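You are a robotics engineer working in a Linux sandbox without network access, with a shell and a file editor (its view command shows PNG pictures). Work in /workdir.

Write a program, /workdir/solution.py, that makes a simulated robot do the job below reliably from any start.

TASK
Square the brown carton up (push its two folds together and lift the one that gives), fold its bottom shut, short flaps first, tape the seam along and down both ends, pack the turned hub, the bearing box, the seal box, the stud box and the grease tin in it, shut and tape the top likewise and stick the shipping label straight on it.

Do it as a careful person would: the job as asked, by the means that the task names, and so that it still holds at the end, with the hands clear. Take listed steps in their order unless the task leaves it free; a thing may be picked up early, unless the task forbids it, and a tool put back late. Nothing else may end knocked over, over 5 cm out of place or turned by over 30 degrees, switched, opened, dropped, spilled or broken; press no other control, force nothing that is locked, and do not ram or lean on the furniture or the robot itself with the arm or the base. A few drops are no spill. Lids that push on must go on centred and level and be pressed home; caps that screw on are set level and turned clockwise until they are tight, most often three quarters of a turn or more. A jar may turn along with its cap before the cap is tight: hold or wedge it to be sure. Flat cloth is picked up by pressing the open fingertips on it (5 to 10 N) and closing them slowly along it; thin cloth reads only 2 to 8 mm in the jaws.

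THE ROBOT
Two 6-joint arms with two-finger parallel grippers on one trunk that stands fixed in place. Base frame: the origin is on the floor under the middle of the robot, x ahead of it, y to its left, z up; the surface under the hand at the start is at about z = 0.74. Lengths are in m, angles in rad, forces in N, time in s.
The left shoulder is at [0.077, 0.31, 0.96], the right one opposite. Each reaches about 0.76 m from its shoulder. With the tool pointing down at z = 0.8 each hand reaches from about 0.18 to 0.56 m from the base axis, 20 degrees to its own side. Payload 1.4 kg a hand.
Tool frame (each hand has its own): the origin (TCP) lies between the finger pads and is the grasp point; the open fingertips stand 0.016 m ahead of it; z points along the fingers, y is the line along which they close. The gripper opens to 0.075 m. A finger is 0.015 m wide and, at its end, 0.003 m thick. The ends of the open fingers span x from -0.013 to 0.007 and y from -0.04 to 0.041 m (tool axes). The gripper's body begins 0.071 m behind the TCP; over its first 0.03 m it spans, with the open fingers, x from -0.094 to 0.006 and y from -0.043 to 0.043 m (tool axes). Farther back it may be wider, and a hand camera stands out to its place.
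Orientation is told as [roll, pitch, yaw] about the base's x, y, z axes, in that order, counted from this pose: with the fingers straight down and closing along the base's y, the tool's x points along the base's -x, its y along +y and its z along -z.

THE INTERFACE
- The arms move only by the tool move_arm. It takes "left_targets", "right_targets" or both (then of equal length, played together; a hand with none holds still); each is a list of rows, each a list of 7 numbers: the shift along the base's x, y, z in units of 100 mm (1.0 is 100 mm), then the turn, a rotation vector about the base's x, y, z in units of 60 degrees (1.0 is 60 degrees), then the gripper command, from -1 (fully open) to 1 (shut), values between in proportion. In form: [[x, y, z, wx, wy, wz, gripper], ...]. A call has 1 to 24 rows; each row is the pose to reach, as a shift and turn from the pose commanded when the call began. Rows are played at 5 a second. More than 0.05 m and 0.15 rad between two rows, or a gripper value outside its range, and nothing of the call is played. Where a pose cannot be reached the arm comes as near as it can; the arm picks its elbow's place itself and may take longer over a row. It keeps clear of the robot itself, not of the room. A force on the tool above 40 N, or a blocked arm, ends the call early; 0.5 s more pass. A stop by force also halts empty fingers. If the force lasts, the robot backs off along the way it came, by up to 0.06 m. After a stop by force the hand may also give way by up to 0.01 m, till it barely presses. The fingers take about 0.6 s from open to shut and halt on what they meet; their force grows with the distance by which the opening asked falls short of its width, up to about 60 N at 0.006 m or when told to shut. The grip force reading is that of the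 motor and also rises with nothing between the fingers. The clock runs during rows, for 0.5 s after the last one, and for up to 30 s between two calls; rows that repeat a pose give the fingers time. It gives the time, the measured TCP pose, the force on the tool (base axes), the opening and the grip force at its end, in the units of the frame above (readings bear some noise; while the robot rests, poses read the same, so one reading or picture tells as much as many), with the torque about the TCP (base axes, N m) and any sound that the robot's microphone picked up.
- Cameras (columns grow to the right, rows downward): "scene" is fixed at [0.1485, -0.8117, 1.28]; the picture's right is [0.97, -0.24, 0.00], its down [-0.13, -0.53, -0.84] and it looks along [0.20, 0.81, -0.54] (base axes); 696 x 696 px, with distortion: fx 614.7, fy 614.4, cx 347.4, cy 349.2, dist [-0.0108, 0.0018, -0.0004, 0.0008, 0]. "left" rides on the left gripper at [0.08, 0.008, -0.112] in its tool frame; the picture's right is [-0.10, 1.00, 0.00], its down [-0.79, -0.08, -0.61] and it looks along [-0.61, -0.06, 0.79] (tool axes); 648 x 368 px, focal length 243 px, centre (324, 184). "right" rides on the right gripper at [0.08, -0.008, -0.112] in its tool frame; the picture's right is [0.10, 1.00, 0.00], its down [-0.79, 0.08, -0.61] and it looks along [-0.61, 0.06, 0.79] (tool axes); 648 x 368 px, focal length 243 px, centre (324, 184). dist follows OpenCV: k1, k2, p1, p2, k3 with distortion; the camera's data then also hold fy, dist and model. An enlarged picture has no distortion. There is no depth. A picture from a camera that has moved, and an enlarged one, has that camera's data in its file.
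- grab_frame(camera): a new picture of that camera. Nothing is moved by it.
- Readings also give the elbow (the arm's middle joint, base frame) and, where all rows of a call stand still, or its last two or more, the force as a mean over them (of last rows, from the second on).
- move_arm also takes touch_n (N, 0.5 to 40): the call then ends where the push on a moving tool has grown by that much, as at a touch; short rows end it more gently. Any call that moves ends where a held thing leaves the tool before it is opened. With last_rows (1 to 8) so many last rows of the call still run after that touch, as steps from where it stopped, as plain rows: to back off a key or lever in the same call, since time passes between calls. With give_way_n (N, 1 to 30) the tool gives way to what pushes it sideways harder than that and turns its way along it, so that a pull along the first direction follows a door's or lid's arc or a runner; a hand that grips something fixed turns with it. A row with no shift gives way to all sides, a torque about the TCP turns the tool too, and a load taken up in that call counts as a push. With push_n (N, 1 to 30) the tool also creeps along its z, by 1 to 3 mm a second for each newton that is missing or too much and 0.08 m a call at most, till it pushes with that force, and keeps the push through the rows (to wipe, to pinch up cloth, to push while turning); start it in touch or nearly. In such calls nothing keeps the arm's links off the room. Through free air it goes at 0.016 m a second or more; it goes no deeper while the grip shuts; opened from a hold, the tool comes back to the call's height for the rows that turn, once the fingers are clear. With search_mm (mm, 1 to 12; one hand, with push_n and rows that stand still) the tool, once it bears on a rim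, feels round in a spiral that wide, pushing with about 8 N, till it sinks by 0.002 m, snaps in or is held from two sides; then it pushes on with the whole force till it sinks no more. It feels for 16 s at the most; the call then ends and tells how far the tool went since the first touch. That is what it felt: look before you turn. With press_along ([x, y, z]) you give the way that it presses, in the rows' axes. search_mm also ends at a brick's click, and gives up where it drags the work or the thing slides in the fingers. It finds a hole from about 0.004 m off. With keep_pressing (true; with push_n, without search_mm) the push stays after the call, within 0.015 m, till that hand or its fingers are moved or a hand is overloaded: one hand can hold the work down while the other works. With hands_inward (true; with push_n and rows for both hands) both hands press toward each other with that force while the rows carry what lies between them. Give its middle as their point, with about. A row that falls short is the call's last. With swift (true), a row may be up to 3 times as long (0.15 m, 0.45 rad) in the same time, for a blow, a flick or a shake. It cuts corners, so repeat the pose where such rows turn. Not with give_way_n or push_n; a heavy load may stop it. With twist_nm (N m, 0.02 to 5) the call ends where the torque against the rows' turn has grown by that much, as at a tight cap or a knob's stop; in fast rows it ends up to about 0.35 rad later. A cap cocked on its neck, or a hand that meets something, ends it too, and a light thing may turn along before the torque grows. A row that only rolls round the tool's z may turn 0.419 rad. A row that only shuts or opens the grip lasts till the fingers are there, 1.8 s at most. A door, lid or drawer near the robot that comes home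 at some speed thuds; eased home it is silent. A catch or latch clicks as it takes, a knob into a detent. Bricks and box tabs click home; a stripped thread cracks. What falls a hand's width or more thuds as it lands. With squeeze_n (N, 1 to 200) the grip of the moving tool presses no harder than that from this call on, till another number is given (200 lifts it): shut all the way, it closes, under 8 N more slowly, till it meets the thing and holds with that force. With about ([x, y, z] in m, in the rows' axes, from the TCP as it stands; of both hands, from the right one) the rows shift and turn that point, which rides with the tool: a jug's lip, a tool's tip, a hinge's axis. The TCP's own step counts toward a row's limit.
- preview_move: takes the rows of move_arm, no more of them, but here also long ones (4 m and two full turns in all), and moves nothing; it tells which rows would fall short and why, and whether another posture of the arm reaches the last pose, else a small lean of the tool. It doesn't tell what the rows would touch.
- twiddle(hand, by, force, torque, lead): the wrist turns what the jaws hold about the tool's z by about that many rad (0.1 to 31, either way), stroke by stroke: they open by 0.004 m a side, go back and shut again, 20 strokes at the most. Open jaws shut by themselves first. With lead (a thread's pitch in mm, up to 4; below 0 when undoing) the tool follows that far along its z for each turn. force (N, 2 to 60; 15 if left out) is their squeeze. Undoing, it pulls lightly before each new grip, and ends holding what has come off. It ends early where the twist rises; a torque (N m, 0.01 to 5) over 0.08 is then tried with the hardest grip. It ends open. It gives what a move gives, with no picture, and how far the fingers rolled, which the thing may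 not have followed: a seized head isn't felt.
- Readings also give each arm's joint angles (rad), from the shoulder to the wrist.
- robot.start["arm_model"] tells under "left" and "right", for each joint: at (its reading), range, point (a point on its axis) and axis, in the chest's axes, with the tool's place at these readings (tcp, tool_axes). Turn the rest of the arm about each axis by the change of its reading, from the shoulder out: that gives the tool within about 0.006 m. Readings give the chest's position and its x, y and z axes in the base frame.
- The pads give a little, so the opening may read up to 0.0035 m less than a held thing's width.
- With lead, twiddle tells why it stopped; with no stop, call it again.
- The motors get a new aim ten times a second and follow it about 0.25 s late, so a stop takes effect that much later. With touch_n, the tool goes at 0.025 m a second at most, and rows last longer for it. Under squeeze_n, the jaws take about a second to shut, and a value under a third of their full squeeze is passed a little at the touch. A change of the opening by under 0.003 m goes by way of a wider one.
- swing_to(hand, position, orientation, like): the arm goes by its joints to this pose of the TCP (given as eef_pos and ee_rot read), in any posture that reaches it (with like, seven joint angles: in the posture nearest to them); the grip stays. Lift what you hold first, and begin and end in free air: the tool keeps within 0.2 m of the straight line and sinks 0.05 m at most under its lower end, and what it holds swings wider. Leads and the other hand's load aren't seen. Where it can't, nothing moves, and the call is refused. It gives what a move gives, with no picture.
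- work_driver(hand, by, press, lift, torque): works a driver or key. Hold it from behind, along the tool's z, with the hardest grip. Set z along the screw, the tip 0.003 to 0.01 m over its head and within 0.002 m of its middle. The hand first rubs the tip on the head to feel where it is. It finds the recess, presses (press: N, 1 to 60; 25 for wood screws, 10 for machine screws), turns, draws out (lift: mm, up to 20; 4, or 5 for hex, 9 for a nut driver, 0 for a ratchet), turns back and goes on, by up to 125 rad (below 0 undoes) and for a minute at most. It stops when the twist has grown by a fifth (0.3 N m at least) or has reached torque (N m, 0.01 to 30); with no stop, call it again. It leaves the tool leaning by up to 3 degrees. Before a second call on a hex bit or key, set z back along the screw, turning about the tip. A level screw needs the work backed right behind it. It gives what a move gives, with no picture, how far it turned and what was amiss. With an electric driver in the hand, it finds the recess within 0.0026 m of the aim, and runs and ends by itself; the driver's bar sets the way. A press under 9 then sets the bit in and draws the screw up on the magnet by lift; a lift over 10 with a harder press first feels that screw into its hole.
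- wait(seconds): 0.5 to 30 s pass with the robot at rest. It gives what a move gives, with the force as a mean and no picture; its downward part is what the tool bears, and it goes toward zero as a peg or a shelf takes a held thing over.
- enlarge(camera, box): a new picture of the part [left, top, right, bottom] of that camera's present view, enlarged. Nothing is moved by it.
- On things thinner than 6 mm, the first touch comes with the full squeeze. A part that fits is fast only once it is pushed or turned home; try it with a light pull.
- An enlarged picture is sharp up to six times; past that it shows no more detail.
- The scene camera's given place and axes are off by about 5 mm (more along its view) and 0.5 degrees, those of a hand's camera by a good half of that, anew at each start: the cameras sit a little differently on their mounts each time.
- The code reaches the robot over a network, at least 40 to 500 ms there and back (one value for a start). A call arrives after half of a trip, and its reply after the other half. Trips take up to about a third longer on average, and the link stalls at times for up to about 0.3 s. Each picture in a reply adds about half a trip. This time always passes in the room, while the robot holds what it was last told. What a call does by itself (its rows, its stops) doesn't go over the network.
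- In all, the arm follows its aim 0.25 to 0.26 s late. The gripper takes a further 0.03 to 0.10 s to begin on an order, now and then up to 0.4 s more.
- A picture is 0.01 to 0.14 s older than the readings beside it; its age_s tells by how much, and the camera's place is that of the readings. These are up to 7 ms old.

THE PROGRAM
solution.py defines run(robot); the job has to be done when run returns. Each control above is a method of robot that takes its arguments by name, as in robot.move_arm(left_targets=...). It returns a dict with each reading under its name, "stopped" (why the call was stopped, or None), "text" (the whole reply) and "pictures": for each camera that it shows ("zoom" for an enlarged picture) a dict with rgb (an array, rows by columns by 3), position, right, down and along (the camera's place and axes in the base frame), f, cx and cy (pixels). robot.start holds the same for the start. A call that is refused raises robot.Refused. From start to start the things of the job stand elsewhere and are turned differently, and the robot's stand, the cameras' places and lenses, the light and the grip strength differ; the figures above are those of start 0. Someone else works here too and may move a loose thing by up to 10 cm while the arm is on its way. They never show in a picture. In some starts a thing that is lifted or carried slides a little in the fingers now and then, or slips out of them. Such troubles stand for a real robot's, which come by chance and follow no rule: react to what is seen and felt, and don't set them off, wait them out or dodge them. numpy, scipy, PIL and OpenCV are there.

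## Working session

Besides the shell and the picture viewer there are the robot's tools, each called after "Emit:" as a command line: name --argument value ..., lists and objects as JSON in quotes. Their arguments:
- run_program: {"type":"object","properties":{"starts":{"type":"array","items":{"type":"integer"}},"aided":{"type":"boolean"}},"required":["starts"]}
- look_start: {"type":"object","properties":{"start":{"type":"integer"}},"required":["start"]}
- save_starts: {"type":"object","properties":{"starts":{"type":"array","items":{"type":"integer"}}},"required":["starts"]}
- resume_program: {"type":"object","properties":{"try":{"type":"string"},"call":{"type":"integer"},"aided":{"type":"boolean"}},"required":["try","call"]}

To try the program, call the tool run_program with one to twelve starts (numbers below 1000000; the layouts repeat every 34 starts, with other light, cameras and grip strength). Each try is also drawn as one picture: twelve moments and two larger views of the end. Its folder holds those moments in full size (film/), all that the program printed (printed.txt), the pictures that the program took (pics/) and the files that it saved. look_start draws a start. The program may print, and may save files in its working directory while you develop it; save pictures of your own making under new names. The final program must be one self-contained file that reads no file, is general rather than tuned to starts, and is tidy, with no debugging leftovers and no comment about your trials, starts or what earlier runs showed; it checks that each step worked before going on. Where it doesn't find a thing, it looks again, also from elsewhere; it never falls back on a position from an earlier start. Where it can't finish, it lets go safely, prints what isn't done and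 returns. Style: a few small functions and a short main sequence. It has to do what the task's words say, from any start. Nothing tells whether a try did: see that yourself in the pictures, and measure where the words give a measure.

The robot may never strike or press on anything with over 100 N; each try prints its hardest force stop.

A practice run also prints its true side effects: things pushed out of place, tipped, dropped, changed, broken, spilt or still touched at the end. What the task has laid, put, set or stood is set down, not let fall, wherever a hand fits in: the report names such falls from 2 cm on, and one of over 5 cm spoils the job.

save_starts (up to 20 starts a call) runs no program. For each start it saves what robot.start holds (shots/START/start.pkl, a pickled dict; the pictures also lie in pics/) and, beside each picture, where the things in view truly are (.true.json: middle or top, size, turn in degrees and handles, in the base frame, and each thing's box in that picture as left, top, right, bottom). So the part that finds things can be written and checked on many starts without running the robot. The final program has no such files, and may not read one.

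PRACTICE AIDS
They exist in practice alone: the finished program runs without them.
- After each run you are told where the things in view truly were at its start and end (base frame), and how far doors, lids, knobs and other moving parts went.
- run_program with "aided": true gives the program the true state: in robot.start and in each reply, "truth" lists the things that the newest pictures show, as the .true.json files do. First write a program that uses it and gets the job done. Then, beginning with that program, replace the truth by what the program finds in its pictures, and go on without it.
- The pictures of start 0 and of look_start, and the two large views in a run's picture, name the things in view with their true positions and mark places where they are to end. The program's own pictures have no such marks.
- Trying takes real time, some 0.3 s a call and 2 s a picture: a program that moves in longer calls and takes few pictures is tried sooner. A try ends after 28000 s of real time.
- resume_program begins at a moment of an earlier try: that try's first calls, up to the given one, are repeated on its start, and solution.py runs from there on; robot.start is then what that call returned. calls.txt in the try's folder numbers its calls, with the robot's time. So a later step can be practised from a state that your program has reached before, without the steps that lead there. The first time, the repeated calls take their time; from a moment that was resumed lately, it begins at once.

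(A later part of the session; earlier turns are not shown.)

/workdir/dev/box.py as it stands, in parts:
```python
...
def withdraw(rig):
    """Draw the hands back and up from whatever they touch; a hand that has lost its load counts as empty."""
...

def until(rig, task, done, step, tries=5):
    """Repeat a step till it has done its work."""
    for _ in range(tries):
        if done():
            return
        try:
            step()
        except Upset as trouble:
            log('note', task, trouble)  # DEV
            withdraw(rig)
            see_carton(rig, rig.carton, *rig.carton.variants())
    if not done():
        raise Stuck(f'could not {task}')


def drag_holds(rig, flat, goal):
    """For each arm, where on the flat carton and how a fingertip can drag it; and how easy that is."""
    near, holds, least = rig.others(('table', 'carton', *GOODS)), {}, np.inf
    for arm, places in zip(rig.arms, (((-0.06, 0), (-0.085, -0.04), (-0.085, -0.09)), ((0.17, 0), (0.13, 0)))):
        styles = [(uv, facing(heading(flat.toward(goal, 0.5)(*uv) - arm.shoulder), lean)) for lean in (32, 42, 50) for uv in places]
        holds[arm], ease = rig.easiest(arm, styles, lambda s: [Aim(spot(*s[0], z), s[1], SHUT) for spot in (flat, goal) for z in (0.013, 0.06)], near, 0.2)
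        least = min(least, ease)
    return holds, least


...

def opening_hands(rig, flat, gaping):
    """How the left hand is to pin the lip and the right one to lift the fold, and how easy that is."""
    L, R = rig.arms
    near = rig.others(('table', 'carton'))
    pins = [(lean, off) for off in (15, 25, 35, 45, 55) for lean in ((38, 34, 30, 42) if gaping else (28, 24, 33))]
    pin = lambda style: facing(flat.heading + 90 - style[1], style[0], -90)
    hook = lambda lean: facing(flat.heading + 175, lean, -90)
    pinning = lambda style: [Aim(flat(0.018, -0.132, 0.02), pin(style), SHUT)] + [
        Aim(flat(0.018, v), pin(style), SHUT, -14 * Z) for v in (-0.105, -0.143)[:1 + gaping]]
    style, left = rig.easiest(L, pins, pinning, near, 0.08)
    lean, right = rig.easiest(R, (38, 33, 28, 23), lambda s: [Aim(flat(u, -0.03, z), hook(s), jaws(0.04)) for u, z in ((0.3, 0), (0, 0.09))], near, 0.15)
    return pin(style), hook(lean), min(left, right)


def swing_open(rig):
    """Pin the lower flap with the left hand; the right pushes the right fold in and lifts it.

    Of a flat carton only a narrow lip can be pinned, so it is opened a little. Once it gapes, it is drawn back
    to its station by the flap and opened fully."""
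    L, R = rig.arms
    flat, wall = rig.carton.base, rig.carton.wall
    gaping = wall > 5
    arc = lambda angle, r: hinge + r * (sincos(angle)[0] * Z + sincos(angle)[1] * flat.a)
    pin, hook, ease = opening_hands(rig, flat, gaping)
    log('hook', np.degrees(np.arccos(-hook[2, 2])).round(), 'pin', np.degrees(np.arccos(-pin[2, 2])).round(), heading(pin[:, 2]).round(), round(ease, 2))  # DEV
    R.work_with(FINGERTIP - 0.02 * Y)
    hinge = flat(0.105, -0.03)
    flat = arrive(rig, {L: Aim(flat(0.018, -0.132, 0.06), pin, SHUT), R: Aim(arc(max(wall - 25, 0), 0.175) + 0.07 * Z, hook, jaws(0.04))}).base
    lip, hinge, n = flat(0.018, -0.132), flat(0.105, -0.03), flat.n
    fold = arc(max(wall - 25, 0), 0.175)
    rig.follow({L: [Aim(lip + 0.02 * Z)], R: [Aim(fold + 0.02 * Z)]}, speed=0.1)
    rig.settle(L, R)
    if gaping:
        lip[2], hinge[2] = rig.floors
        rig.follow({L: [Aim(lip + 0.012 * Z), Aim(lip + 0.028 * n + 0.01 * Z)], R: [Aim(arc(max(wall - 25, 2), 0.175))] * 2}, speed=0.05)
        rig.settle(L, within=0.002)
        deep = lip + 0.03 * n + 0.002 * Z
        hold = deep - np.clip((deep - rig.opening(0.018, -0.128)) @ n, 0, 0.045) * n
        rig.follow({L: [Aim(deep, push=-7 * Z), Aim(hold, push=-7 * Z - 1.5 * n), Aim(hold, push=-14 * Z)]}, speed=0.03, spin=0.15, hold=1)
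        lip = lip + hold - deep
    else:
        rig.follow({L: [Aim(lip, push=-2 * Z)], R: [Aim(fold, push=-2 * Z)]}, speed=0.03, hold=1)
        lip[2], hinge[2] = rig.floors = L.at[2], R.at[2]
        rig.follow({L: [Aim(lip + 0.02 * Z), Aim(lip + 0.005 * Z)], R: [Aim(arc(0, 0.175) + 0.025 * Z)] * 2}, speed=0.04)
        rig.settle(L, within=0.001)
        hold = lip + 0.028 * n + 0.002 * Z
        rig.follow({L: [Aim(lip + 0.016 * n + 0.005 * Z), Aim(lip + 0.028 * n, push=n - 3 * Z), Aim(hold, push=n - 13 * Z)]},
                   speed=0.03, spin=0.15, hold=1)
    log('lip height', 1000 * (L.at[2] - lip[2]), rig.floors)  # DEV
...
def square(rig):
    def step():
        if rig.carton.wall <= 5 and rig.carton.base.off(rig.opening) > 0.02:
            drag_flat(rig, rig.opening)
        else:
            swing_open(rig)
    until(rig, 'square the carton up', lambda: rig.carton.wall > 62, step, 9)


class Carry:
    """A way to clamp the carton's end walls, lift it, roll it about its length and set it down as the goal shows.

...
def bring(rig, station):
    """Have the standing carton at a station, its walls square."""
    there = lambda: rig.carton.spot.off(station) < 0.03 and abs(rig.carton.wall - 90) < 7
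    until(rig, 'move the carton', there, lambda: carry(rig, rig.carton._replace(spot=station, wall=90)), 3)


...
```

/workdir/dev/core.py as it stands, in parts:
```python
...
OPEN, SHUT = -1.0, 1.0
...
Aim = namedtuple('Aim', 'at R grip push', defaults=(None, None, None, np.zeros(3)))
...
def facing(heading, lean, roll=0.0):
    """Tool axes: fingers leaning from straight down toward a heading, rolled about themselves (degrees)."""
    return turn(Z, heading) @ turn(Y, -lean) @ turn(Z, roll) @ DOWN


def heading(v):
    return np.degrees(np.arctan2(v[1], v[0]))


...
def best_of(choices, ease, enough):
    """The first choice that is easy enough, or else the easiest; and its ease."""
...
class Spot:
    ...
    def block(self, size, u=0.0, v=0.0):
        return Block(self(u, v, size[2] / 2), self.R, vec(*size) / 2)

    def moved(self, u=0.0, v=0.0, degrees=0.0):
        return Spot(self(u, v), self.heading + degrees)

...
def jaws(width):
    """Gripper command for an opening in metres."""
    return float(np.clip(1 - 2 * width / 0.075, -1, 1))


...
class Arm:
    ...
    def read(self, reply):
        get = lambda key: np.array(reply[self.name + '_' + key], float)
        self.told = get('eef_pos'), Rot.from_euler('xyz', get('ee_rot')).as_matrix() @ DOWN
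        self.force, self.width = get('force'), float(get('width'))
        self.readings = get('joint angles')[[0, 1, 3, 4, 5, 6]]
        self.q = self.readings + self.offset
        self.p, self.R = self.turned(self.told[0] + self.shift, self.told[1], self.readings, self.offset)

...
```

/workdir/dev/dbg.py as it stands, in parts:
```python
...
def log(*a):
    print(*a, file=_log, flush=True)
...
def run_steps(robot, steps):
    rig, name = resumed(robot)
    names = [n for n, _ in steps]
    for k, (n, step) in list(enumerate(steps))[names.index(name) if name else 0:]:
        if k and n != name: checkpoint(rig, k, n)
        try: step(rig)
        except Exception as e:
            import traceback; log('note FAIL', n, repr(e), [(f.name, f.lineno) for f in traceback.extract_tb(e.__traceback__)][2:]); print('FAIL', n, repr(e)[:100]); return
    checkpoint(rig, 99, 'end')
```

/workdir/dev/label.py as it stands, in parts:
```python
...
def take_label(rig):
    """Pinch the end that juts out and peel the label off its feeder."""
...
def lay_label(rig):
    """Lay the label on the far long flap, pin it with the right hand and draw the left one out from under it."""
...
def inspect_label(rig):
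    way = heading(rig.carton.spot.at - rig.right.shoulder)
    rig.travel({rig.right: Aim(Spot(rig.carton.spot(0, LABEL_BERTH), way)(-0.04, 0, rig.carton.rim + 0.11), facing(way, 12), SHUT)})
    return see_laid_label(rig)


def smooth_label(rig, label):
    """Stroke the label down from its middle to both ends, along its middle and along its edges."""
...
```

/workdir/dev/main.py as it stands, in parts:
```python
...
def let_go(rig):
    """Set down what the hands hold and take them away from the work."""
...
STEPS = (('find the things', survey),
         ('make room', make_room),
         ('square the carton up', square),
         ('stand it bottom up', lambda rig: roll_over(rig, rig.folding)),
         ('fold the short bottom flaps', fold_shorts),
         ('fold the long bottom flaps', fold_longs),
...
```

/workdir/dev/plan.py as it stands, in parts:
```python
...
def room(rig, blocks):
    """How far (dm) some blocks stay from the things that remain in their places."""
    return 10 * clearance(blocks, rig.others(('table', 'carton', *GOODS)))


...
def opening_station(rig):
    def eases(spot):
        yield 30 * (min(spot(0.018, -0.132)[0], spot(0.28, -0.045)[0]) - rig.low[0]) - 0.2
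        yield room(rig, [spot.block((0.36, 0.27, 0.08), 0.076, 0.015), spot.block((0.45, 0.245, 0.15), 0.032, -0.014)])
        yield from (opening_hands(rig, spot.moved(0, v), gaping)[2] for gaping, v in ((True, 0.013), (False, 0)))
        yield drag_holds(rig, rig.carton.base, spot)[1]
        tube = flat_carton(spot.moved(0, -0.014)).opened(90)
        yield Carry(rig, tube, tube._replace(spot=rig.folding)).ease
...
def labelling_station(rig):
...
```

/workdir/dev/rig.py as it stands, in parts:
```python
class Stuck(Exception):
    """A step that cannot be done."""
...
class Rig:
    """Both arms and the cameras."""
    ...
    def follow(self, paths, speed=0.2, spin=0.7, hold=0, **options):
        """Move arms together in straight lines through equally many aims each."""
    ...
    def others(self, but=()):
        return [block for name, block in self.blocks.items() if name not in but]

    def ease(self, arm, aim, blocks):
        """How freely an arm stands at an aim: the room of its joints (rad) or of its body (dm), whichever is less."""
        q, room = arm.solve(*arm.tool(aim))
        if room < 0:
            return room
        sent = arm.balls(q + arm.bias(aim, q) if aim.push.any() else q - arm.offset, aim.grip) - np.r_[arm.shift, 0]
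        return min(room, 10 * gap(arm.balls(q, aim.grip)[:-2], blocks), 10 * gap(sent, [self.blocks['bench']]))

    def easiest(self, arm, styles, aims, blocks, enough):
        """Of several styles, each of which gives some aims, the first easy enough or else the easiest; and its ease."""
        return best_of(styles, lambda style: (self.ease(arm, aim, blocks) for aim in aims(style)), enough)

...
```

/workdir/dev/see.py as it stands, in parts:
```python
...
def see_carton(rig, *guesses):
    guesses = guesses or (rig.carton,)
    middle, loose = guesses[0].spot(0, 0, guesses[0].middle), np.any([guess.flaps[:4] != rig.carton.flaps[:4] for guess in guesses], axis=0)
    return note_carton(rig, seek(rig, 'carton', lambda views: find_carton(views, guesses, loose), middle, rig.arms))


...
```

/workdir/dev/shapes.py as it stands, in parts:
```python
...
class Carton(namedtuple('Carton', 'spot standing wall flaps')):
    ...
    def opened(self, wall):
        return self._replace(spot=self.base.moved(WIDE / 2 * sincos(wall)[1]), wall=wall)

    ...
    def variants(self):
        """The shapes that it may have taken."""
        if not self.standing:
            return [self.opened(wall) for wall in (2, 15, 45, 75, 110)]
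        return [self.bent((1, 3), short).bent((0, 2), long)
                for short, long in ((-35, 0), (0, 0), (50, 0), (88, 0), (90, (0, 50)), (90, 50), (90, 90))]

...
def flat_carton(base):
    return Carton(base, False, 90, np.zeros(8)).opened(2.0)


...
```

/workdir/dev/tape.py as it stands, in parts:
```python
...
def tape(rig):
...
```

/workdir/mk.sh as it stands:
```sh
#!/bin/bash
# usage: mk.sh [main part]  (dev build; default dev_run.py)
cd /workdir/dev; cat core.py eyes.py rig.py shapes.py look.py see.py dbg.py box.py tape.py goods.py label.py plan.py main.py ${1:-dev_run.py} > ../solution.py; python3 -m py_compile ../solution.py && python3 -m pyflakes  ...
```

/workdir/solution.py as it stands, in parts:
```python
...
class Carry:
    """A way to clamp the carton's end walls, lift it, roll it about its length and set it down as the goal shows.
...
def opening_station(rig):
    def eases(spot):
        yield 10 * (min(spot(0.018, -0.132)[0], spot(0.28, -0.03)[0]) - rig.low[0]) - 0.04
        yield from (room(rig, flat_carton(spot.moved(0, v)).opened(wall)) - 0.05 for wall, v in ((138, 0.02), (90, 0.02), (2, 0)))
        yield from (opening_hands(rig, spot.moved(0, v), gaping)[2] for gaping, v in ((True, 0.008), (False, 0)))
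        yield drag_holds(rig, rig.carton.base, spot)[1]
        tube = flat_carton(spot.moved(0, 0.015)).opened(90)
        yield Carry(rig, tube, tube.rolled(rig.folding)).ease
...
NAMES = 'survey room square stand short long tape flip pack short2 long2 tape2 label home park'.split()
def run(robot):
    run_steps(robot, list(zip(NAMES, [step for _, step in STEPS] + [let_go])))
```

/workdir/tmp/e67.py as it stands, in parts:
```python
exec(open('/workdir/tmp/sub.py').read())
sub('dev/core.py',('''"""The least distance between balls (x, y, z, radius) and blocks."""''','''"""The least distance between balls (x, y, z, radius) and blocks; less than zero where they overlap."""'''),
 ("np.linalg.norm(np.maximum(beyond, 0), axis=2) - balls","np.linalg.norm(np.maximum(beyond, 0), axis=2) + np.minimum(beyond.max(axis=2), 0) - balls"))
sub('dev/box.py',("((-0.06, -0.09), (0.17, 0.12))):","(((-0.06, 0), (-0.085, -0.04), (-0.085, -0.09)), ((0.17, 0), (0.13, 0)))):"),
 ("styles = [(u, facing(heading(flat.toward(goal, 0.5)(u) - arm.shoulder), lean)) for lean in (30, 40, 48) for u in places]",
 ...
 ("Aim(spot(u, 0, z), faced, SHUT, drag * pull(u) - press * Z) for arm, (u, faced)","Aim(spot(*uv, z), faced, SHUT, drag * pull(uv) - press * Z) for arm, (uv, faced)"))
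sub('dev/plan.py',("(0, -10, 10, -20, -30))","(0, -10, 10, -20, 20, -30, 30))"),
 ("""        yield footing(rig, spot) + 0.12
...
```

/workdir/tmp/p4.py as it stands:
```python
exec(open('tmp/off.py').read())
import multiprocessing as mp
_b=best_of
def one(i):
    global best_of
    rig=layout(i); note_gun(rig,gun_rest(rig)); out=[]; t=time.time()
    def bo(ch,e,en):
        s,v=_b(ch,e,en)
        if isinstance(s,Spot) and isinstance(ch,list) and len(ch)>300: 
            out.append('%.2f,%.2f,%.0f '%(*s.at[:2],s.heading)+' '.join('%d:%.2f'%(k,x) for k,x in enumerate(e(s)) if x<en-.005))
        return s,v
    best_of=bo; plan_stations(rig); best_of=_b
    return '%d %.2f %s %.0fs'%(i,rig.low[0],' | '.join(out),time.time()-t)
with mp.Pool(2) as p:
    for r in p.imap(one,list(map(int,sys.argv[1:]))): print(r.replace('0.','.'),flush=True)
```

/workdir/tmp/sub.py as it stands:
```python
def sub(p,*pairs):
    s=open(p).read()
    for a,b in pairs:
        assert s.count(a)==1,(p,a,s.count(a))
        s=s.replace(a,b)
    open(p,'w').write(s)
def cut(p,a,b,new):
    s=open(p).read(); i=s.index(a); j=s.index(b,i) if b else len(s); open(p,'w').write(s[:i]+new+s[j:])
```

```bash
cd /workdir; cat > tmp/e1.py <<'E'
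exec(open('/workdir/tmp/sub.py').read())
cut('dev/box.py','def opening_hands(','def swing_open(','''def opening_hands(rig, flat, gaping):
    """How the left hand is to pin the lip and draw it back, how the right one is to lift the fold, and how easy that is."""
    L, R = rig.arms
    near = rig.others(('table', 'carton'))
    swept = {back: flat.block((0.45, 0.245, 0.15), 0.032, 0.013 - back) for back in (0, 0.02, 0.04)}
    space = {back: room(rig, [block]) - 0.04 if gaping else -back + (back == 0) for back, block in swept.items()}
    pins = [(facing(flat.heading + 90 - off, lean, -90), back) for back in swept for off in (15, 25, 35, 45, 55)
            for lean in ((38, 34, 30, 42) if gaping else (28, 24, 33))]
    hooks = [facing(flat.heading + 175, lean, -90) for lean in (38, 33, 28, 23)]

    def eases(pin):
        faced, back = pin
        yield min(space[back], 30 * (flat(0.018, -0.102 - back)[0] - rig.low[0]) - 0.2)
        yield rig.ease(L, Aim(flat(0.018, -0.132, 0.02), faced, SHUT), near)
        yield from (rig.ease(L, Aim(flat(0.018, -0.105 - by), faced, SHUT, -14 * Z), near) for by in {0, back})
    pin, left = best_of([pin for pin in pins if gaping or not pin[1]], eases, 0.08)
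    hook, right = rig.easiest(R, hooks, lambda faced: [Aim(flat(u, -0.03, z), faced, jaws(0.04)) for u, z in ((0.3, 0), (0, 0.09))], near, 0.15)
    return *pin, hook, min(left, right)


''')
sub('dev/box.py',
("""    swept = {back: flat.block((0.45, 0.245, 0.15), 0.032, 0.013 - back) for back in (0, 0.02, 0.04)}
    space = {back: room(rig, [block]) - 0.04 if gaping else -back + (back == 0) for back, block in swept.items()}
    pins = [(facing(flat.heading + 90 - off, lean, -90), back) for back in swept for off""",
"""    space = {0: room(rig, [flat.block((0.36, 0.27, 0.08), 0.076, 0.013)]) + 0.02}
    if gaping:
        space = {back: room(rig, [flat.block((0.45, 0.245, 0.15), 0.032, 0.013 - back)]) - 0.02 for back in (0, 0.02, 0.04)}
    pins = [(facing(flat.heading + 90 - off, lean, -90), back) for back in space for off"""),
("best_of([pin for pin in pins if gaping or not pin[1]], eases, 0.08)","best_of(pins, eases, 0.08)"),
("pin, hook, ease = opening_hands","pin, drawn, hook, ease = opening_hands"),
("heading(pin[:, 2]).round(), round(ease, 2))","heading(pin[:, 2]).round(), drawn, round(ease, 2))"),
("""        deep = lip + 0.03 * n + 0.002 * Z
        hold = deep - np.clip((deep - rig.opening(0.018, -0.128)) @ n, 0, 0.045) * n
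        rig.follow({L: [Aim(deep, push=-7 * Z), Aim(hold, push=-7 * Z - 1.5 * n), Aim(hold, push=-14 * Z)]}, speed=0.03, spin=0.15, hold=1)
        lip = lip + hold - deep
""","""        lip = lip - drawn * n
        hold = lip + 0.03 * n + 0.002 * Z
        drawing = [Aim(hold + drawn * n, push=-7 * Z), Aim(hold, push=-7 * Z - 1.5 * n)]
        rig.follow({L: drawing * (drawn > 0) + [Aim(hold, push=-14 * Z)]}, speed=0.03, spin=0.15, hold=1)
"""),
("""Once it gapes, it is drawn back
    to its station by the flap and opened fully.""","""Once it gapes, it is drawn
    clear of the things behind it and opened fully."""))
sub('dev/plan.py',
("""        yield room(rig, [spot.block((0.36, 0.27, 0.08), 0.076, 0.015), spot.block((0.45, 0.245, 0.15), 0.032, -0.014)])
        yield from (opening_hands(rig, spot.moved(0, v), gaping)[2] for gaping, v in ((True, 0.013), (False, 0)))
""","""        yield from (opening_hands(rig, spot.moved(0, v), gaping)[-1] for gaping, v in ((False, 0), (True, 0.014)))
"""),
("tube = flat_carton(spot.moved(0, -0.014)).opened(90)","tube = flat_carton(spot.moved(0, 0.02)).opened(90)"))
E
python3 tmp/e1.py;  OMP_NUM_THREADS=1 python3 tmp/p4.py 0 2 4 6 8 16 21 22 24 20 | cut -c1-170
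```

```text
0 .22 .40,-.20,-50 9:.04 24:.04 | .41,-.17,-85  | .41,-.17,-90 2:.02 6s
2 .37 .47,-.20,-42 0:-.01 28:-.01 | .50,-.17,-75 18:-.03 21:-.03 | .52,-.23,-110 2:.04 22s
4 .27 .44,-.22,-42  | .39,-.17,-75  | .47,-.31,-120 1:-.06 2:.01 4:.05 9s
6 .32 .44,-.14,-42 9:.05 | .45,-.17,-75  | .47,-.25,-100 1:-.05 2:-.05 6s
8 .32 .46,-.18,-42  | .45,-.17,-75  | .47,-.23,-100  3s
16 .22 .46,-.18,-42  | .41,-.17,-75  | .41,-.29,-120  10s
21 .22 .44,-.18,-42  | .37,-.27,-95 19:.05 | .41,-.27,-120  37s
22 .32 .46,-.18,-42  | .45,-.17,-75  | .47,-.31,-110 1:-.02 2:-.05 5s
24 .32 .46,-.18,-42  | .45,-.23,-75 21:.03 | .51,-.29,-120 2:.02 4:.05 17s
20 .32 .46,-.18,-42  | .45,-.19,-75  | .51,-.27,-120 4:.05 7s
```

```bash
cd /workdir; cat > tmp/e1.py <<'E'
exec(open('/workdir/tmp/sub.py').read())
sub('dev/plan.py',("spot(0.28, -0.045)","spot(0.28, -0.03)"))
cut('dev/box.py','def until(','def drag_holds(','''def until(rig, task, done, step, tries=5):
    """Repeat a step till it has done its work."""
    for left in range(tries, -1, -1):
        try:
            if done():
                return
            if left:
                step()
        except Upset as trouble:
            log('note', task, trouble)  # DEV
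            withdraw(rig)
            see_carton(rig, rig.carton, *rig.carton.variants())
    raise Stuck(f'could not {task}')


''')
sub('dev/label.py',
("""    def step():
        if not len(rig.left.held):
            bring(rig, station)
            take_label(rig)
        lay_label(rig)
        rig.stuck_on = True
    rig.stuck_on, station = False, labelling_station(rig)[0]
    until(rig, 'lay the label on the carton', lambda: rig.stuck_on, step, 4)
    smooth_label(rig, inspect_label(rig))
""","""    def lay():
        if not len(rig.left.held):
            bring(rig, station)
            take_label(rig)
        lay_label(rig)
        done.add('laid')

    def smooth():
        smooth_label(rig, inspect_label(rig))
        done.add('smoothed')
    done, station = set(), labelling_station(rig)[0]
    until(rig, 'lay the label on the carton', lambda: 'laid' in done, lay, 4)
    until(rig, 'smooth the label down', lambda: 'smoothed' in done, smooth, 3)
"""))
sub('dev/dbg.py',("print('FAIL', n, repr(e)[:100]); return","print('FAIL', n, repr(e)[:100]); let_go(rig); return"))
open('dev/final_run.py','w').write('''

def run(robot):
    rig, undone = Rig(robot), [task for task, _ in STEPS]
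    try:
        for task, step in STEPS:
            step(rig)
            undone.remove(task)
    except Exception as trouble:
        print(f'Stopped: {trouble}. Not done: {", ".join(undone)}.')
    let_go(rig)
''')
E
python3 tmp/e1.py; cat > fin.sh <<'E'
#!/bin/bash
# final build
cd /workdir/dev; cat core.py eyes.py rig.py shapes.py look.py see.py box.py tape.py goods.py label.py plan.py main.py final_run.py | grep -v '# DEV$' > ../solution.py; python3 -m py_compile ../solution.py; python3 -m pyflakes ../solution.py; wc ../solution.py; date
E
chmod +x fin.sh; ./fin.sh; ./mk.sh; grep -n "rig.floors\|rig.pinch\|rig.carried" dev/rig.py
```

```text
  2101  13225 103455 ../solution.py
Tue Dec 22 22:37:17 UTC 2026
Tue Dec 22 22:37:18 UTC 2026
python3.13: No module named pyflakes
```

```bash
cd /workdir; ./mk.sh; grep -n "def until" -A14 solution.py | head -20; tail -5 solution.py
mkdir -p old/dev_2240 && cp dev/*.py old/dev_2240/; ls runs | tail -3
```

```text
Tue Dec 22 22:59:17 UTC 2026
1214:def until(rig, task, done, step, tries=5):
1215-    """Repeat a step till it has done its work."""
1216-    for left in range(tries, -1, -1):
1217-        try:
1218-            if done():
1219-                return
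1220-            if left:
1221-                step()
1222-        except Upset as trouble:
1223-            log('note', task, trouble)  # DEV
1224-            withdraw(rig)
1225-            see_carton(rig, rig.carton, *rig.carton.variants())
1226-    raise Stuck(f'could not {task}')
1227-
1228-


NAMES = 'survey room square stand short long tape flip pack short2 long2 tape2 label home park'.split()
def run(robot):
    run_steps(robot, list(zip(NAMES, [step for _, step in STEPS] + [let_go])))
063_start158
063_start160
063_start164
```

Emit:
run_program --starts '[171,175,179,181,183,184,185,186,188,189,190,193]' --aided true

```text
start 171: the program ran to its end; ended at 912 s after 662 calls; force stops 0; side effects: none; picture: runs/064_start171/film.png
truly, at the start (base frame, m): brown carton middle [0.422, -0.204, 0.742], turned -124.0 degrees; turned hub middle [0.276, 0.132, 0.755], turned -112.0 degrees; brown carton inside top [0.389, -0.181, 0.818], turned -124.0 degrees; bearing box middle [0.42, 0.119, 0.75], turned -180.0 degrees; seal box middle [0.285, 0.216, 0.751], turned 161.0 degrees; stud box middle [0.367, 0.0, 0.754], turned -52.0 degrees; grease tin middle [0.547, 0.185, 0.753], turned 9.0 degrees; shipping label middle [0.553, 0.052, 0.815], turned -78.0 degrees; brown carton left bottom flap middle [0.373, -0.134, 0.748], turned to 0.0 degrees (shut 90.0, open 0.0); brown carton front bottom flap middle [0.352, -0.157, 0.742], turned to 0.0 degrees (shut 90.0, open 0.0); brown carton left wall middle [0.439, -0.179, 0.748], turned to 2.0 degrees (shut 90.0, open 0.0); brown carton back bottom flap middle [0.268, -0.281, 0.751], turned to 0.0 degrees (shut 90.0, open 0.0); brown carton left top flap middle [0.505, -0.224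, 0.748], turned to 0.0 degrees (shut 90.0, open 0.0); brown carton back wall middle [0.338, -0.328, 0.751], turned to 178.0 degrees (shut 90.0, open 0.0); brown carton front top flap middle [0.491, -0.251, 0.742], turned to 0.0 degrees (shut 90.0, open 0.0); brown carton right bottom flap middle [0.255, -0.308, 0.744], turned to -0.0 degrees (shut 90.0, open 0.0)
truly, at the end (base frame, m): brown carton middle [0.423, -0.205, 0.861], turned -40.0 degrees; turned hub middle [0.276, 0.132, 0.755], turned -112.0 degrees; brown carton inside top [0.472, -0.146, 0.901], turned -40.0 degrees; bearing box middle [0.42, 0.119, 0.75], turned -180.0 degrees; seal box middle [0.285, 0.216, 0.751], turned 161.0 degrees; stud box middle [0.377, 0.218, 0.754], turned 0.0 degrees; grease tin middle [0.547, 0.185, 0.753], turned 9.0 degrees; shipping label middle [0.553, 0.052, 0.815], turned -78.0 degrees; brown carton front bottom flap middle [0.447, -0.176, 0.907], turned to 90.3 degrees (shut 90.0, open 0.0); brown carton right bottom flap middle [0.528, -0.191, 0.903], turned to 90.1 degrees (shut 90.0, open 0.0); brown carton left bottom flap middle [0.421, -0.105, 0.903], turned to 90.5 degrees (shut 90.0, open 0.0); brown carton right wall middle [0.556, -0.217, 0.861], turned to 87.4 degrees (shut 90.0, open 0.0); brown carton back bottom flap middle [0.502, -0.121, 0.907], turned to 90.3 degrees (shut 90.0, open 0.0); brown carton front top flap middle [0.423, -0.204, 0.778], turned to 1.4 degrees (shut 90.0, open 0.0); brown carton left wall middle [0.393, -0.079, 0.861], turned to 87.4 degrees (shut 90.0, open 0.0); brown carton right top flap middle [0.556, -0.217, 0.782], turned to 0.1 degrees (shut 90.0, open 0.0)
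truly, parts that move: brown carton left bottom flap turns from 90 (shut) to 0 (open) degrees: 0 at the start, 0 to 151.5 on the way, 90.5 at the end; brown carton front bottom flap turns from 90 (shut) to 0 (open) degrees: 0 at the start, -1.5 to 90.3 on the way, 90.3 at the end; brown carton left wall turns from 90 (shut) to 0 (open) degrees: 2 at the start, 2 to 92.1 on the way, 87.4 at the end; brown carton back bottom flap turns from 90 (shut) to 0 (open) degrees: 0 at the start, -1.5 to 90.3 on the way, 90.3 at the end; brown carton left top flap turns from 90 (shut) to 0 (open) degrees: 0 at the start, 0 to 0 on the way, 0 at the end; brown carton back wall turns from 90 (shut) to 0 (open) degrees: 178 at the start, 45 to 178 on the way, 92.6 at the end; brown carton front top flap turns from 90 (shut) to 0 (open) degrees: 0 at the start, 0 to 5.4 on the way, 1.4 at the end; brown carton right bottom flap turns from 90 (shut) to 0 (open) degrees: -0 at the start, -0 to 148.5 on the way, 90.1 at the end
FAIL tape Stuck('could not tape the seam')

start 175: the program ran to its end; ended at 1831 s after 1229 calls; force stops 0; side effects: none; picture: runs/064_start175/film.png
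truly, at the start (base frame, m): brown carton middle [0.426, -0.245, 0.742], turned -76.0 degrees; turned hub middle [0.355, 0.107, 0.755], turned 173.0 degrees; brown carton inside top [0.387, -0.255, 0.818], turned -76.0 degrees; bearing box middle [0.375, -0.073, 0.75], turned -167.0 degrees; seal box middle [0.453, 0.068, 0.751], turned -118.0 degrees; stud box middle [0.492, -0.043, 0.754], turned -52.0 degrees; grease tin middle [0.441, 0.168, 0.753], turned 130.0 degrees; shipping label middle [0.585, 0.074, 0.815], turned -77.0 degrees; brown carton left bottom flap middle [0.341, -0.236, 0.748], turned to 0.0 degrees (shut 90.0, open 0.0); brown carton front bottom flap middle [0.344, -0.266, 0.742], turned to 0.0 degrees (shut 90.0, open 0.0); brown carton left wall middle [0.418, -0.216, 0.748], turned to 2.0 degrees (shut 90.0, open 0.0); brown carton back bottom flap middle [0.382, -0.411, 0.751], turned to 0.0 degrees (shut 90.0, open 0.0); brown carton right bottom flap middle [0.393, -0.439, 0.744], turned to -0.0 degrees (shut 90.0, open 0.0); brown carton back wall middle [0.463, -0.39, 0.751], turned to 178.0 degrees (shut 90.0, open 0.0); brown carton left top flap middle [0.495, -0.196, 0.748], turned to 0.0 degrees (shut 90.0, open 0.0); brown carton right wall middle [0.47, -0.42, 0.744], turned to 2.0 degrees (shut 90.0, open 0.0)
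truly, at the end (base frame, m): brown carton middle [0.515, -0.152, 0.787], turned -47.0 degrees; grease tin middle [0.459, -0.169, 0.788], turned -54.0 degrees; shipping label middle [0.585, 0.074, 0.815], turned -77.0 degrees; brown carton back top flap middle [0.407, -0.26, 0.872], turned to 1.1 degrees (shut 90.0, open 0.0); brown carton back wall middle [0.406, -0.261, 0.788], turned to 91.9 degrees (shut 90.0, open 0.0); brown carton right top flap middle [0.507, -0.257, 0.832], turned to 85.9 degrees (shut 90.0, open 0.0); brown carton left top flap middle [0.412, -0.154, 0.844], turned to 67.2 degrees (shut 90.0, open 0.0); brown carton front top flap middle [0.514, -0.153, 0.871], turned to 1.5 degrees (shut 90.0, open 0.0); brown carton right wall middle [0.534, -0.285, 0.788], turned to 88.1 degrees (shut 90.0, open 0.0); brown carton back bottom flap middle [0.434, -0.235, 0.742], turned to 89.9 degrees (shut 90.0, open 0.0); brown carton left wall middle [0.387, -0.129, 0.788], turned to 88.1 degrees (shut 90.0, open 0.0); red tape gun middle [0.42, -0.697, 0.769], turned 19.0 degrees
truly, parts that move: brown carton left bottom flap turns from 90 (shut) to 0 (open) degrees: 0 at the start, -1.3 to 151.1 on the way, 89.7 at the end; brown carton front bottom flap turns from 90 (shut) to 0 (open) degrees: 0 at the start, -0.1 to 90.4 on the way, 89.9 at the end; brown carton left wall turns from 90 (shut) to 0 (open) degrees: 2 at the start, 2 to 92.4 on the way, 88.1 at the end; brown carton back bottom flap turns from 90 (shut) to 0 (open) degrees: 0 at the start, -1.1 to 90.3 on the way, 89.9 at the end; brown carton right bottom flap turns from 90 (shut) to 0 (open) degrees: -0 at the start, -0 to 148 on the way, 89.7 at the end; brown carton back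 wall turns from 90 (shut) to 0 (open) degrees: 178 at the start, 45 to 178 on the way, 91.9 at the end; brown carton left top flap turns from 90 (shut) to 0 (open) degrees: 0 at the start, -77.8 to 112.9 on the way, 67.2 at the end; brown carton right wall turns from 90 (shut) to 0 (open) degrees: 2 at the start, 2 to 135 on the way, 88.1 at the end
FAIL long2 Stuck('could not fold the long flaps')

start 179: the program ran to its end; ended at 358 s after 247 calls; force stops 0; side effects: none; picture: runs/064_start179/film.png
truly, at the start (base frame, m): brown carton middle [0.413, -0.179, 0.742], turned -86.0 degrees; turned hub middle [0.443, 0.078, 0.755], turned -127.0 degrees; brown carton inside top [0.373, -0.182, 0.818], turned -86.0 degrees; bearing box middle [0.345, 0.004, 0.75], turned 15.0 degrees; seal box middle [0.355, 0.255, 0.751], turned 151.0 degrees; stud box middle [0.474, 0.183, 0.754], turned -148.0 degrees; grease tin middle [0.337, 0.118, 0.753], turned 44.0 degrees; shipping label middle [0.555, 0.022, 0.815], turned -96.0 degrees; brown carton left bottom flap middle [0.331, -0.154, 0.748], turned to 0.0 degrees (shut 90.0, open 0.0); brown carton front bottom flap middle [0.329, -0.184, 0.742], turned to 0.0 degrees (shut 90.0, open 0.0); brown carton left wall middle [0.411, -0.149, 0.748], turned to 2.0 degrees (shut 90.0, open 0.0); brown carton back bottom flap middle [0.339, -0.334, 0.751], turned to 0.0 degrees (shut 90.0, open 0.0); brown carton left top flap middle [0.491, -0.144, 0.748], turned to 0.0 degrees (shut 90.0, open 0.0); brown carton front top flap middle [0.496, -0.174, 0.742], turned to 0.0 degrees (shut 90.0, open 0.0); brown carton back wall middle [0.422, -0.329, 0.751], turned to 178.0 degrees (shut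 90.0, open 0.0); brown carton right bottom flap middle [0.344, -0.364, 0.744], turned to -0.0 degrees (shut 90.0, open 0.0)
truly, at the end (base frame, m): brown carton middle [0.333, -0.178, 0.861], turned -81.0 degrees; bearing box middle [0.276, 0.196, 0.75], turned 0.0 degrees; seal box middle [0.355, 0.255, 0.751], turned 151.0 degrees; stud box middle [0.474, 0.183, 0.754], turned -148.0 degrees; grease tin middle [0.337, 0.118, 0.753], turned 44.0 degrees; shipping label middle [0.555, 0.022, 0.815], turned -96.0 degrees; brown carton right bottom flap middle [0.426, -0.282, 0.941], turned to -0.0 degrees (shut 90.0, open 0.0); brown carton right wall middle [0.426, -0.282, 0.861], turned to 82.6 degrees (shut 90.0, open 0.0); brown carton front bottom flap middle [0.332, -0.179, 0.945], turned to -1.6 degrees (shut 90.0, open 0.0); brown carton back bottom flap middle [0.494, -0.173, 0.945], turned to -11.1 degrees (shut 90.0, open 0.0); brown carton right top flap middle [0.426, -0.282, 0.782], turned to -0.0 degrees (shut 90.0, open 0.0); brown carton back wall middle [0.487, -0.174, 0.861], turned to 97.4 degrees (shut 90.0, open 0.0); brown carton left bottom flap middle [0.394, -0.09, 0.936], turned to 31.3 degrees (shut 90.0, open 0.0); brown carton front top flap middle [0.333, -0.178, 0.778], turned to 0.2 degrees (shut 90.0, open 0.0); brown carton left wall middle [0.394, -0.07, 0.861], turned to 82.6 degrees (shut 90.0, open 0.0); brown carton back top flap middle [0.486, -0.174, 0.778], turned to 0.9 degrees (shut 90.0, open 0.0)
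truly, parts that move: brown carton left bottom flap turns from 90 (shut) to 0 (open) degrees: 0 at the start, 0 to 57.8 on the way, 31.3 at the end; brown carton front bottom flap turns from 90 (shut) to 0 (open) degrees: 0 at the start, -4.4 to 0.1 on the way, -1.6 at the end; brown carton left wall turns from 90 (shut) to 0 (open) degrees: 2 at the start, 2 to 88.6 on the way, 82.6 at the end; brown carton back bottom flap turns from 90 (shut) to 0 (open) degrees: 0 at the start, -31 to 0 on the way, -11.1 at the end; brown carton left top flap turns from 90 (shut) to 0 (open) degrees: 0 at the start, 0 to 0.4 on the way, 0.3 at the end; brown carton front top flap turns from 90 (shut) to 0 (open) degrees: 0 at the start, 0 to 1.3 on the way, 0.2 at the end; brown carton back wall turns from 90 (shut) to 0 (open) degrees: 178 at the start, 67.8 to 178 on the way, 97.4 at the end; brown carton right bottom flap turns from 90 (shut) to 0 (open) degrees: -0 at the start, -0 to -0 on the way, -0 at the end
FAIL short Stuck('could not move the carton')

start 181: the program ran to its end; ended at 1228 s after 874 calls; force stops 0; side effects: none; picture: runs/064_start181/film.png
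truly, at the start (base frame, m): brown carton middle [0.466, -0.06, 0.742], turned -95.0 degrees; turned hub middle [0.297, 0.289, 0.755], turned 38.0 degrees; brown carton inside top [0.427, -0.056, 0.818], turned -95.0 degrees; bearing box middle [0.304, 0.059, 0.75], turned -94.0 degrees; seal box middle [0.327, 0.199, 0.751], turned -21.0 degrees; stud box middle [0.419, 0.117, 0.754], turned -7.0 degrees; grease tin middle [0.409, 0.257, 0.753], turned -12.0 degrees; shipping label middle [0.523, 0.165, 0.815], turned -67.0 degrees; brown carton front bottom flap middle [0.383, -0.052, 0.742], turned to 0.0 degrees (shut 90.0, open 0.0); brown carton back bottom flap middle [0.37, -0.202, 0.751], turned to 0.0 degrees (shut 90.0, open 0.0); brown carton left bottom flap middle [0.39, -0.023, 0.748], turned to 0.0 degrees (shut 90.0, open 0.0); brown carton right bottom flap middle [0.371, -0.232, 0.744], turned to -0.0 degrees (shut 90.0, open 0.0); label feeder middle [0.553, 0.178, 0.777], turned -67.0 degrees; brown carton left wall middle [0.469, -0.03, 0.748], turned to 2.0 degrees (shut 90.0, open 0.0); brown carton back wall middle [0.453, -0.209, 0.751], turned to 178.0 degrees (shut 90.0, open 0.0); brown carton right wall middle [0.45, -0.239, 0.744], turned to 2.0 degrees (shut 90.0, open 0.0)
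truly, at the end (base frame, m): brown carton middle [0.518, -0.089, 0.787], turned -43.0 degrees; shipping label middle [0.492, -0.122, 0.835], turned -133.0 degrees; brown carton back top flap middle [0.442, -0.177, 0.833], turned to 90.0 degrees (shut 90.0, open 0.0); brown carton back wall middle [0.416, -0.205, 0.787], turned to 91.4 degrees (shut 90.0, open 0.0); brown carton right top flap middle [0.517, -0.194, 0.829], turned to 90.0 degrees (shut 90.0, open 0.0); red tape gun middle [0.455, -0.497, 0.769], turned 14.0 degrees; brown carton left top flap middle [0.417, -0.1, 0.829], turned to 90.0 degrees (shut 90.0, open 0.0); brown carton front top flap middle [0.492, -0.117, 0.833], turned to 90.3 degrees (shut 90.0, open 0.0); brown carton right wall middle [0.545, -0.22, 0.787], turned to 88.6 degrees (shut 90.0, open 0.0); brown carton back bottom flap middle [0.442, -0.177, 0.742], turned to 90.0 degrees (shut 90.0, open 0.0); brown carton left wall middle [0.388, -0.075, 0.787], turned to 88.6 degrees (shut 90.0, open 0.0); label feeder middle [0.553, 0.178, 0.777], turned -67.0 degrees
truly, parts that move: brown carton front bottom flap turns from 90 (shut) to 0 (open) degrees: 0 at the start, -0.1 to 90.4 on the way, 90 at the end; brown carton back bottom flap turns from 90 (shut) to 0 (open) degrees: 0 at the start, 0 to 90.3 on the way, 90 at the end; brown carton left bottom flap turns from 90 (shut) to 0 (open) degrees: 0 at the start, 0 to 150.8 on the way, 89.7 at the end; brown carton right bottom flap turns from 90 (shut) to 0 (open) degrees: -0 at the start, -0 to 148.2 on the way, 89.7 at the end; brown carton left wall turns from 90 (shut) to 0 (open) degrees: 2 at the start, 2 to 118.8 on the way, 88.6 at the end; brown carton back wall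 turns from 90 (shut) to 0 (open) degrees: 178 at the start, 45 to 178 on the way, 91.4 at the end; brown carton right wall turns from 90 (shut) to 0 (open) degrees: 2 at the start, 2 to 135 on the way, 88.6 at the end; brown carton left top flap turns from 90 (shut) to 0 (open) degrees: 0 at the start, -86.5 to 141.2 on the way, 90 at the end

start 183: the program ran to its end; ended at 749 s after 463 calls; force stops 0; side effects: none; picture: runs/064_start183/film.png
truly, at the start (base frame, m): brown carton middle [0.377, -0.083, 0.742], turned -87.0 degrees; turned hub middle [0.391, 0.208, 0.755], turned 36.0 degrees; brown carton inside top [0.338, -0.086, 0.818], turned -87.0 degrees; bearing box middle [0.258, 0.042, 0.75], turned -72.0 degrees; seal box middle [0.476, 0.27, 0.751], turned 79.0 degrees; stud box middle [0.335, 0.115, 0.754], turned 94.0 degrees; grease tin middle [0.305, 0.294, 0.753], turned 104.0 degrees; shipping label middle [0.555, 0.121, 0.815], turned -84.0 degrees; brown carton left bottom flap middle [0.296, -0.058, 0.748], turned to 0.0 degrees (shut 90.0, open 0.0); brown carton front bottom flap middle [0.293, -0.088, 0.742], turned to 0.0 degrees (shut 90.0, open 0.0); brown carton left wall middle [0.375, -0.053, 0.748], turned to 2.0 degrees (shut 90.0, open 0.0); brown carton back bottom flap middle [0.302, -0.238, 0.751], turned to 0.0 degrees (shut 90.0, open 0.0); brown carton left top flap middle [0.455, -0.049, 0.748], turned to 0.0 degrees (shut 90.0, open 0.0); brown carton back wall middle [0.385, -0.233, 0.751], turned to 178.0 degrees (shut 90.0, open 0.0); brown carton front top flap middle [0.461, -0.079, 0.742], turned to 0.0 degrees (shut 90.0, open 0.0); brown carton back top flap middle [0.469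, -0.228, 0.751], turned to 0.0 degrees (shut 90.0, open 0.0)
truly, at the end (base frame, m): brown carton middle [0.483, -0.147, 0.787], turned -75.0 degrees; turned hub middle [0.345, 0.015, 0.762], turned -126.0 degrees; brown carton inside top [0.409, -0.167, 0.748], turned -75.0 degrees; bearing box middle [0.289, 0.201, 0.75], turned 0.0 degrees; seal box middle [0.476, 0.27, 0.751], turned 79.0 degrees; stud box middle [0.335, 0.116, 0.754], turned 94.0 degrees; grease tin middle [0.305, 0.294, 0.753], turned 104.0 degrees; shipping label middle [0.555, 0.121, 0.815], turned -84.0 degrees; brown carton right top flap middle [0.446, -0.299, 0.856], turned to -44.4 degrees (shut 90.0, open 0.0); brown carton back top flap middle [0.337, -0.193, 0.871], turned to 1.0 degrees (shut 90.0, open 0.0); brown carton right wall middle [0.437, -0.273, 0.787], turned to 87.4 degrees (shut 90.0, open 0.0); brown carton front top flap middle [0.483, -0.147, 0.871], turned to 0.2 degrees (shut 90.0, open 0.0); brown carton back wall middle [0.336, -0.193, 0.787], turned to 92.6 degrees (shut 90.0, open 0.0); brown carton right bottom flap middle [0.426, -0.237, 0.746], turned to 89.8 degrees (shut 90.0, open 0.0); brown carton back bottom flap middle [0.373, -0.183, 0.742], turned to 90.0 degrees (shut 90.0, open 0.0); brown carton left top flap middle [0.374, -0.042, 0.857], turned to -43.2 degrees (shut 90.0, open 0.0)
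truly, parts that move: brown carton left bottom flap turns from 90 (shut) to 0 (open) degrees: 0 at the start, 0 to 151.4 on the way, 89.8 at the end; brown carton front bottom flap turns from 90 (shut) to 0 (open) degrees: 0 at the start, -0.5 to 90.3 on the way, 90.1 at the end; brown carton left wall turns from 90 (shut) to 0 (open) degrees: 2 at the start, 2 to 92.4 on the way, 87.4 at the end; brown carton back bottom flap turns from 90 (shut) to 0 (open) degrees: 0 at the start, -1.2 to 90.3 on the way, 90 at the end; brown carton left top flap turns from 90 (shut) to 0 (open) degrees: 0 at the start, -78.4 to 4.7 on the way, -43.2 at the end; brown carton back wall turns from 90 (shut) to 0 (open) degrees: 178 at the start, 45 to 178 on the way, 92.6 at the end; brown carton front top flap turns from 90 (shut) to 0 (open) degrees: 0 at the start, -1.8 to 3.5 on the way, 0.2 at the end; brown carton back top flap turns from 90 (shut) to 0 (open) degrees: 0 at the start, -1.5 to 2.9 on the way, 1 at the end
FAIL pack Stuck('the turned hub is not to be seen')

start 184: the program ran to its end; ended at 344 s after 204 calls; force stops 1, the hardest at 41 N; side effects: none; picture: runs/064_start184/film.png
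truly, at the start (base frame, m): brown carton middle [0.376, -0.152, 0.742], turned -81.0 degrees; turned hub middle [0.354, 0.255, 0.755], turned 4.0 degrees; brown carton inside top [0.336, -0.158, 0.818], turned -81.0 degrees; bearing box middle [0.268, 0.036, 0.75], turned -35.0 degrees; seal box middle [0.299, 0.161, 0.751], turned -103.0 degrees; stud box middle [0.445, 0.055, 0.754], turned 29.0 degrees; grease tin middle [0.254, 0.247, 0.753], turned -10.0 degrees; shipping label middle [0.535, 0.137, 0.815], turned -93.0 degrees; brown carton left bottom flap middle [0.292, -0.135, 0.748], turned to 0.0 degrees (shut 90.0, open 0.0); brown carton front bottom flap middle [0.293, -0.165, 0.742], turned to 0.0 degrees (shut 90.0, open 0.0); brown carton left wall middle [0.371, -0.122, 0.748], turned to 2.0 degrees (shut 90.0, open 0.0); brown carton back bottom flap middle [0.317, -0.313, 0.751], turned to 0.0 degrees (shut 90.0, open 0.0); brown carton back wall middle [0.4, -0.3, 0.751], turned to 178.0 degrees (shut 90.0, open 0.0); brown carton left top flap middle [0.45, -0.109, 0.748], turned to 0.0 degrees (shut 90.0, open 0.0); brown carton right bottom flap middle [0.326, -0.342, 0.744], turned to -0.0 degrees (shut 90.0, open 0.0); brown carton front top flap middle [0.458, -0.138, 0.742], turned to 0.0 degrees (shut 90.0, open 0.0)
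truly, at the end (base frame, m): brown carton middle [0.457, -0.177, 0.742], turned -91.0 degrees; turned hub middle [0.354, 0.255, 0.755], turned 4.0 degrees; bearing box middle [0.401, 0.174, 0.75], turned -1.0 degrees; seal box middle [0.299, 0.161, 0.751], turned -103.0 degrees; stud box middle [0.44, 0.274, 0.754], turned 2.0 degrees; grease tin middle [0.254, 0.247, 0.753], turned -10.0 degrees; shipping label middle [0.535, 0.136, 0.815], turned -93.0 degrees; brown carton back bottom flap middle [0.372, -0.202, 0.894], turned to -1.1 degrees (shut 90.0, open 0.0); brown carton right bottom flap middle [0.374, -0.296, 0.817], turned to 0.0 degrees (shut 90.0, open 0.0); brown carton back wall middle [0.456, -0.204, 0.893], turned to 100.5 degrees (shut 90.0, open 0.0); brown carton right wall middle [0.454, -0.297, 0.817], turned to 79.5 degrees (shut 90.0, open 0.0); brown carton back top flap middle [0.54, -0.206, 0.893], turned to 0.0 degrees (shut 90.0, open 0.0); brown carton right top flap middle [0.534, -0.299, 0.817], turned to 0.0 degrees (shut 90.0, open 0.0); brown carton front bottom flap middle [0.373, -0.175, 0.742], turned to 0.3 degrees (shut 90.0, open 0.0); brown carton left bottom flap middle [0.378, -0.082, 0.818], turned to 0.4 degrees (shut 90.0, open 0.0); brown carton left wall middle [0.458, -0.084, 0.818], turned to 79.5 degrees (shut 90.0, open 0.0)
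truly, parts that move: brown carton left bottom flap turns from 90 (shut) to 0 (open) degrees: 0 at the start, 0 to 0.4 on the way, 0.4 at the end; brown carton front bottom flap turns from 90 (shut) to 0 (open) degrees: 0 at the start, -0.4 to 0.3 on the way, 0.3 at the end; brown carton left wall turns from 90 (shut) to 0 (open) degrees: 2 at the start, 2 to 135 on the way, 79.5 at the end; brown carton back bottom flap turns from 90 (shut) to 0 (open) degrees: 0 at the start, -1.1 to 0 on the way, -1.1 at the end; brown carton back wall turns from 90 (shut) to 0 (open) degrees: 178 at the start, 45 to 178 on the way, 100.5 at the end; brown carton left top flap turns from 90 (shut) to 0 (open) degrees: 0 at the start, 0 to 0 on the way, 0 at the end; brown carton right bottom flap turns from 90 (shut) to 0 (open) degrees: -0 at the start, -0 to -0 on the way, 0 at the end; brown carton front top flap turns from 90 (shut) to 0 (open) degrees: 0 at the start, 0 to 0.7 on the way, 0.7 at the end
FAIL stand Stuck('could not turn the carton over')

start 185: the program ran to its end; ended at 1278 s after 807 calls; force stops 0; side effects: kit carton left top is still touched; kit carton back top is still touched; picture: runs/064_start185/film.png
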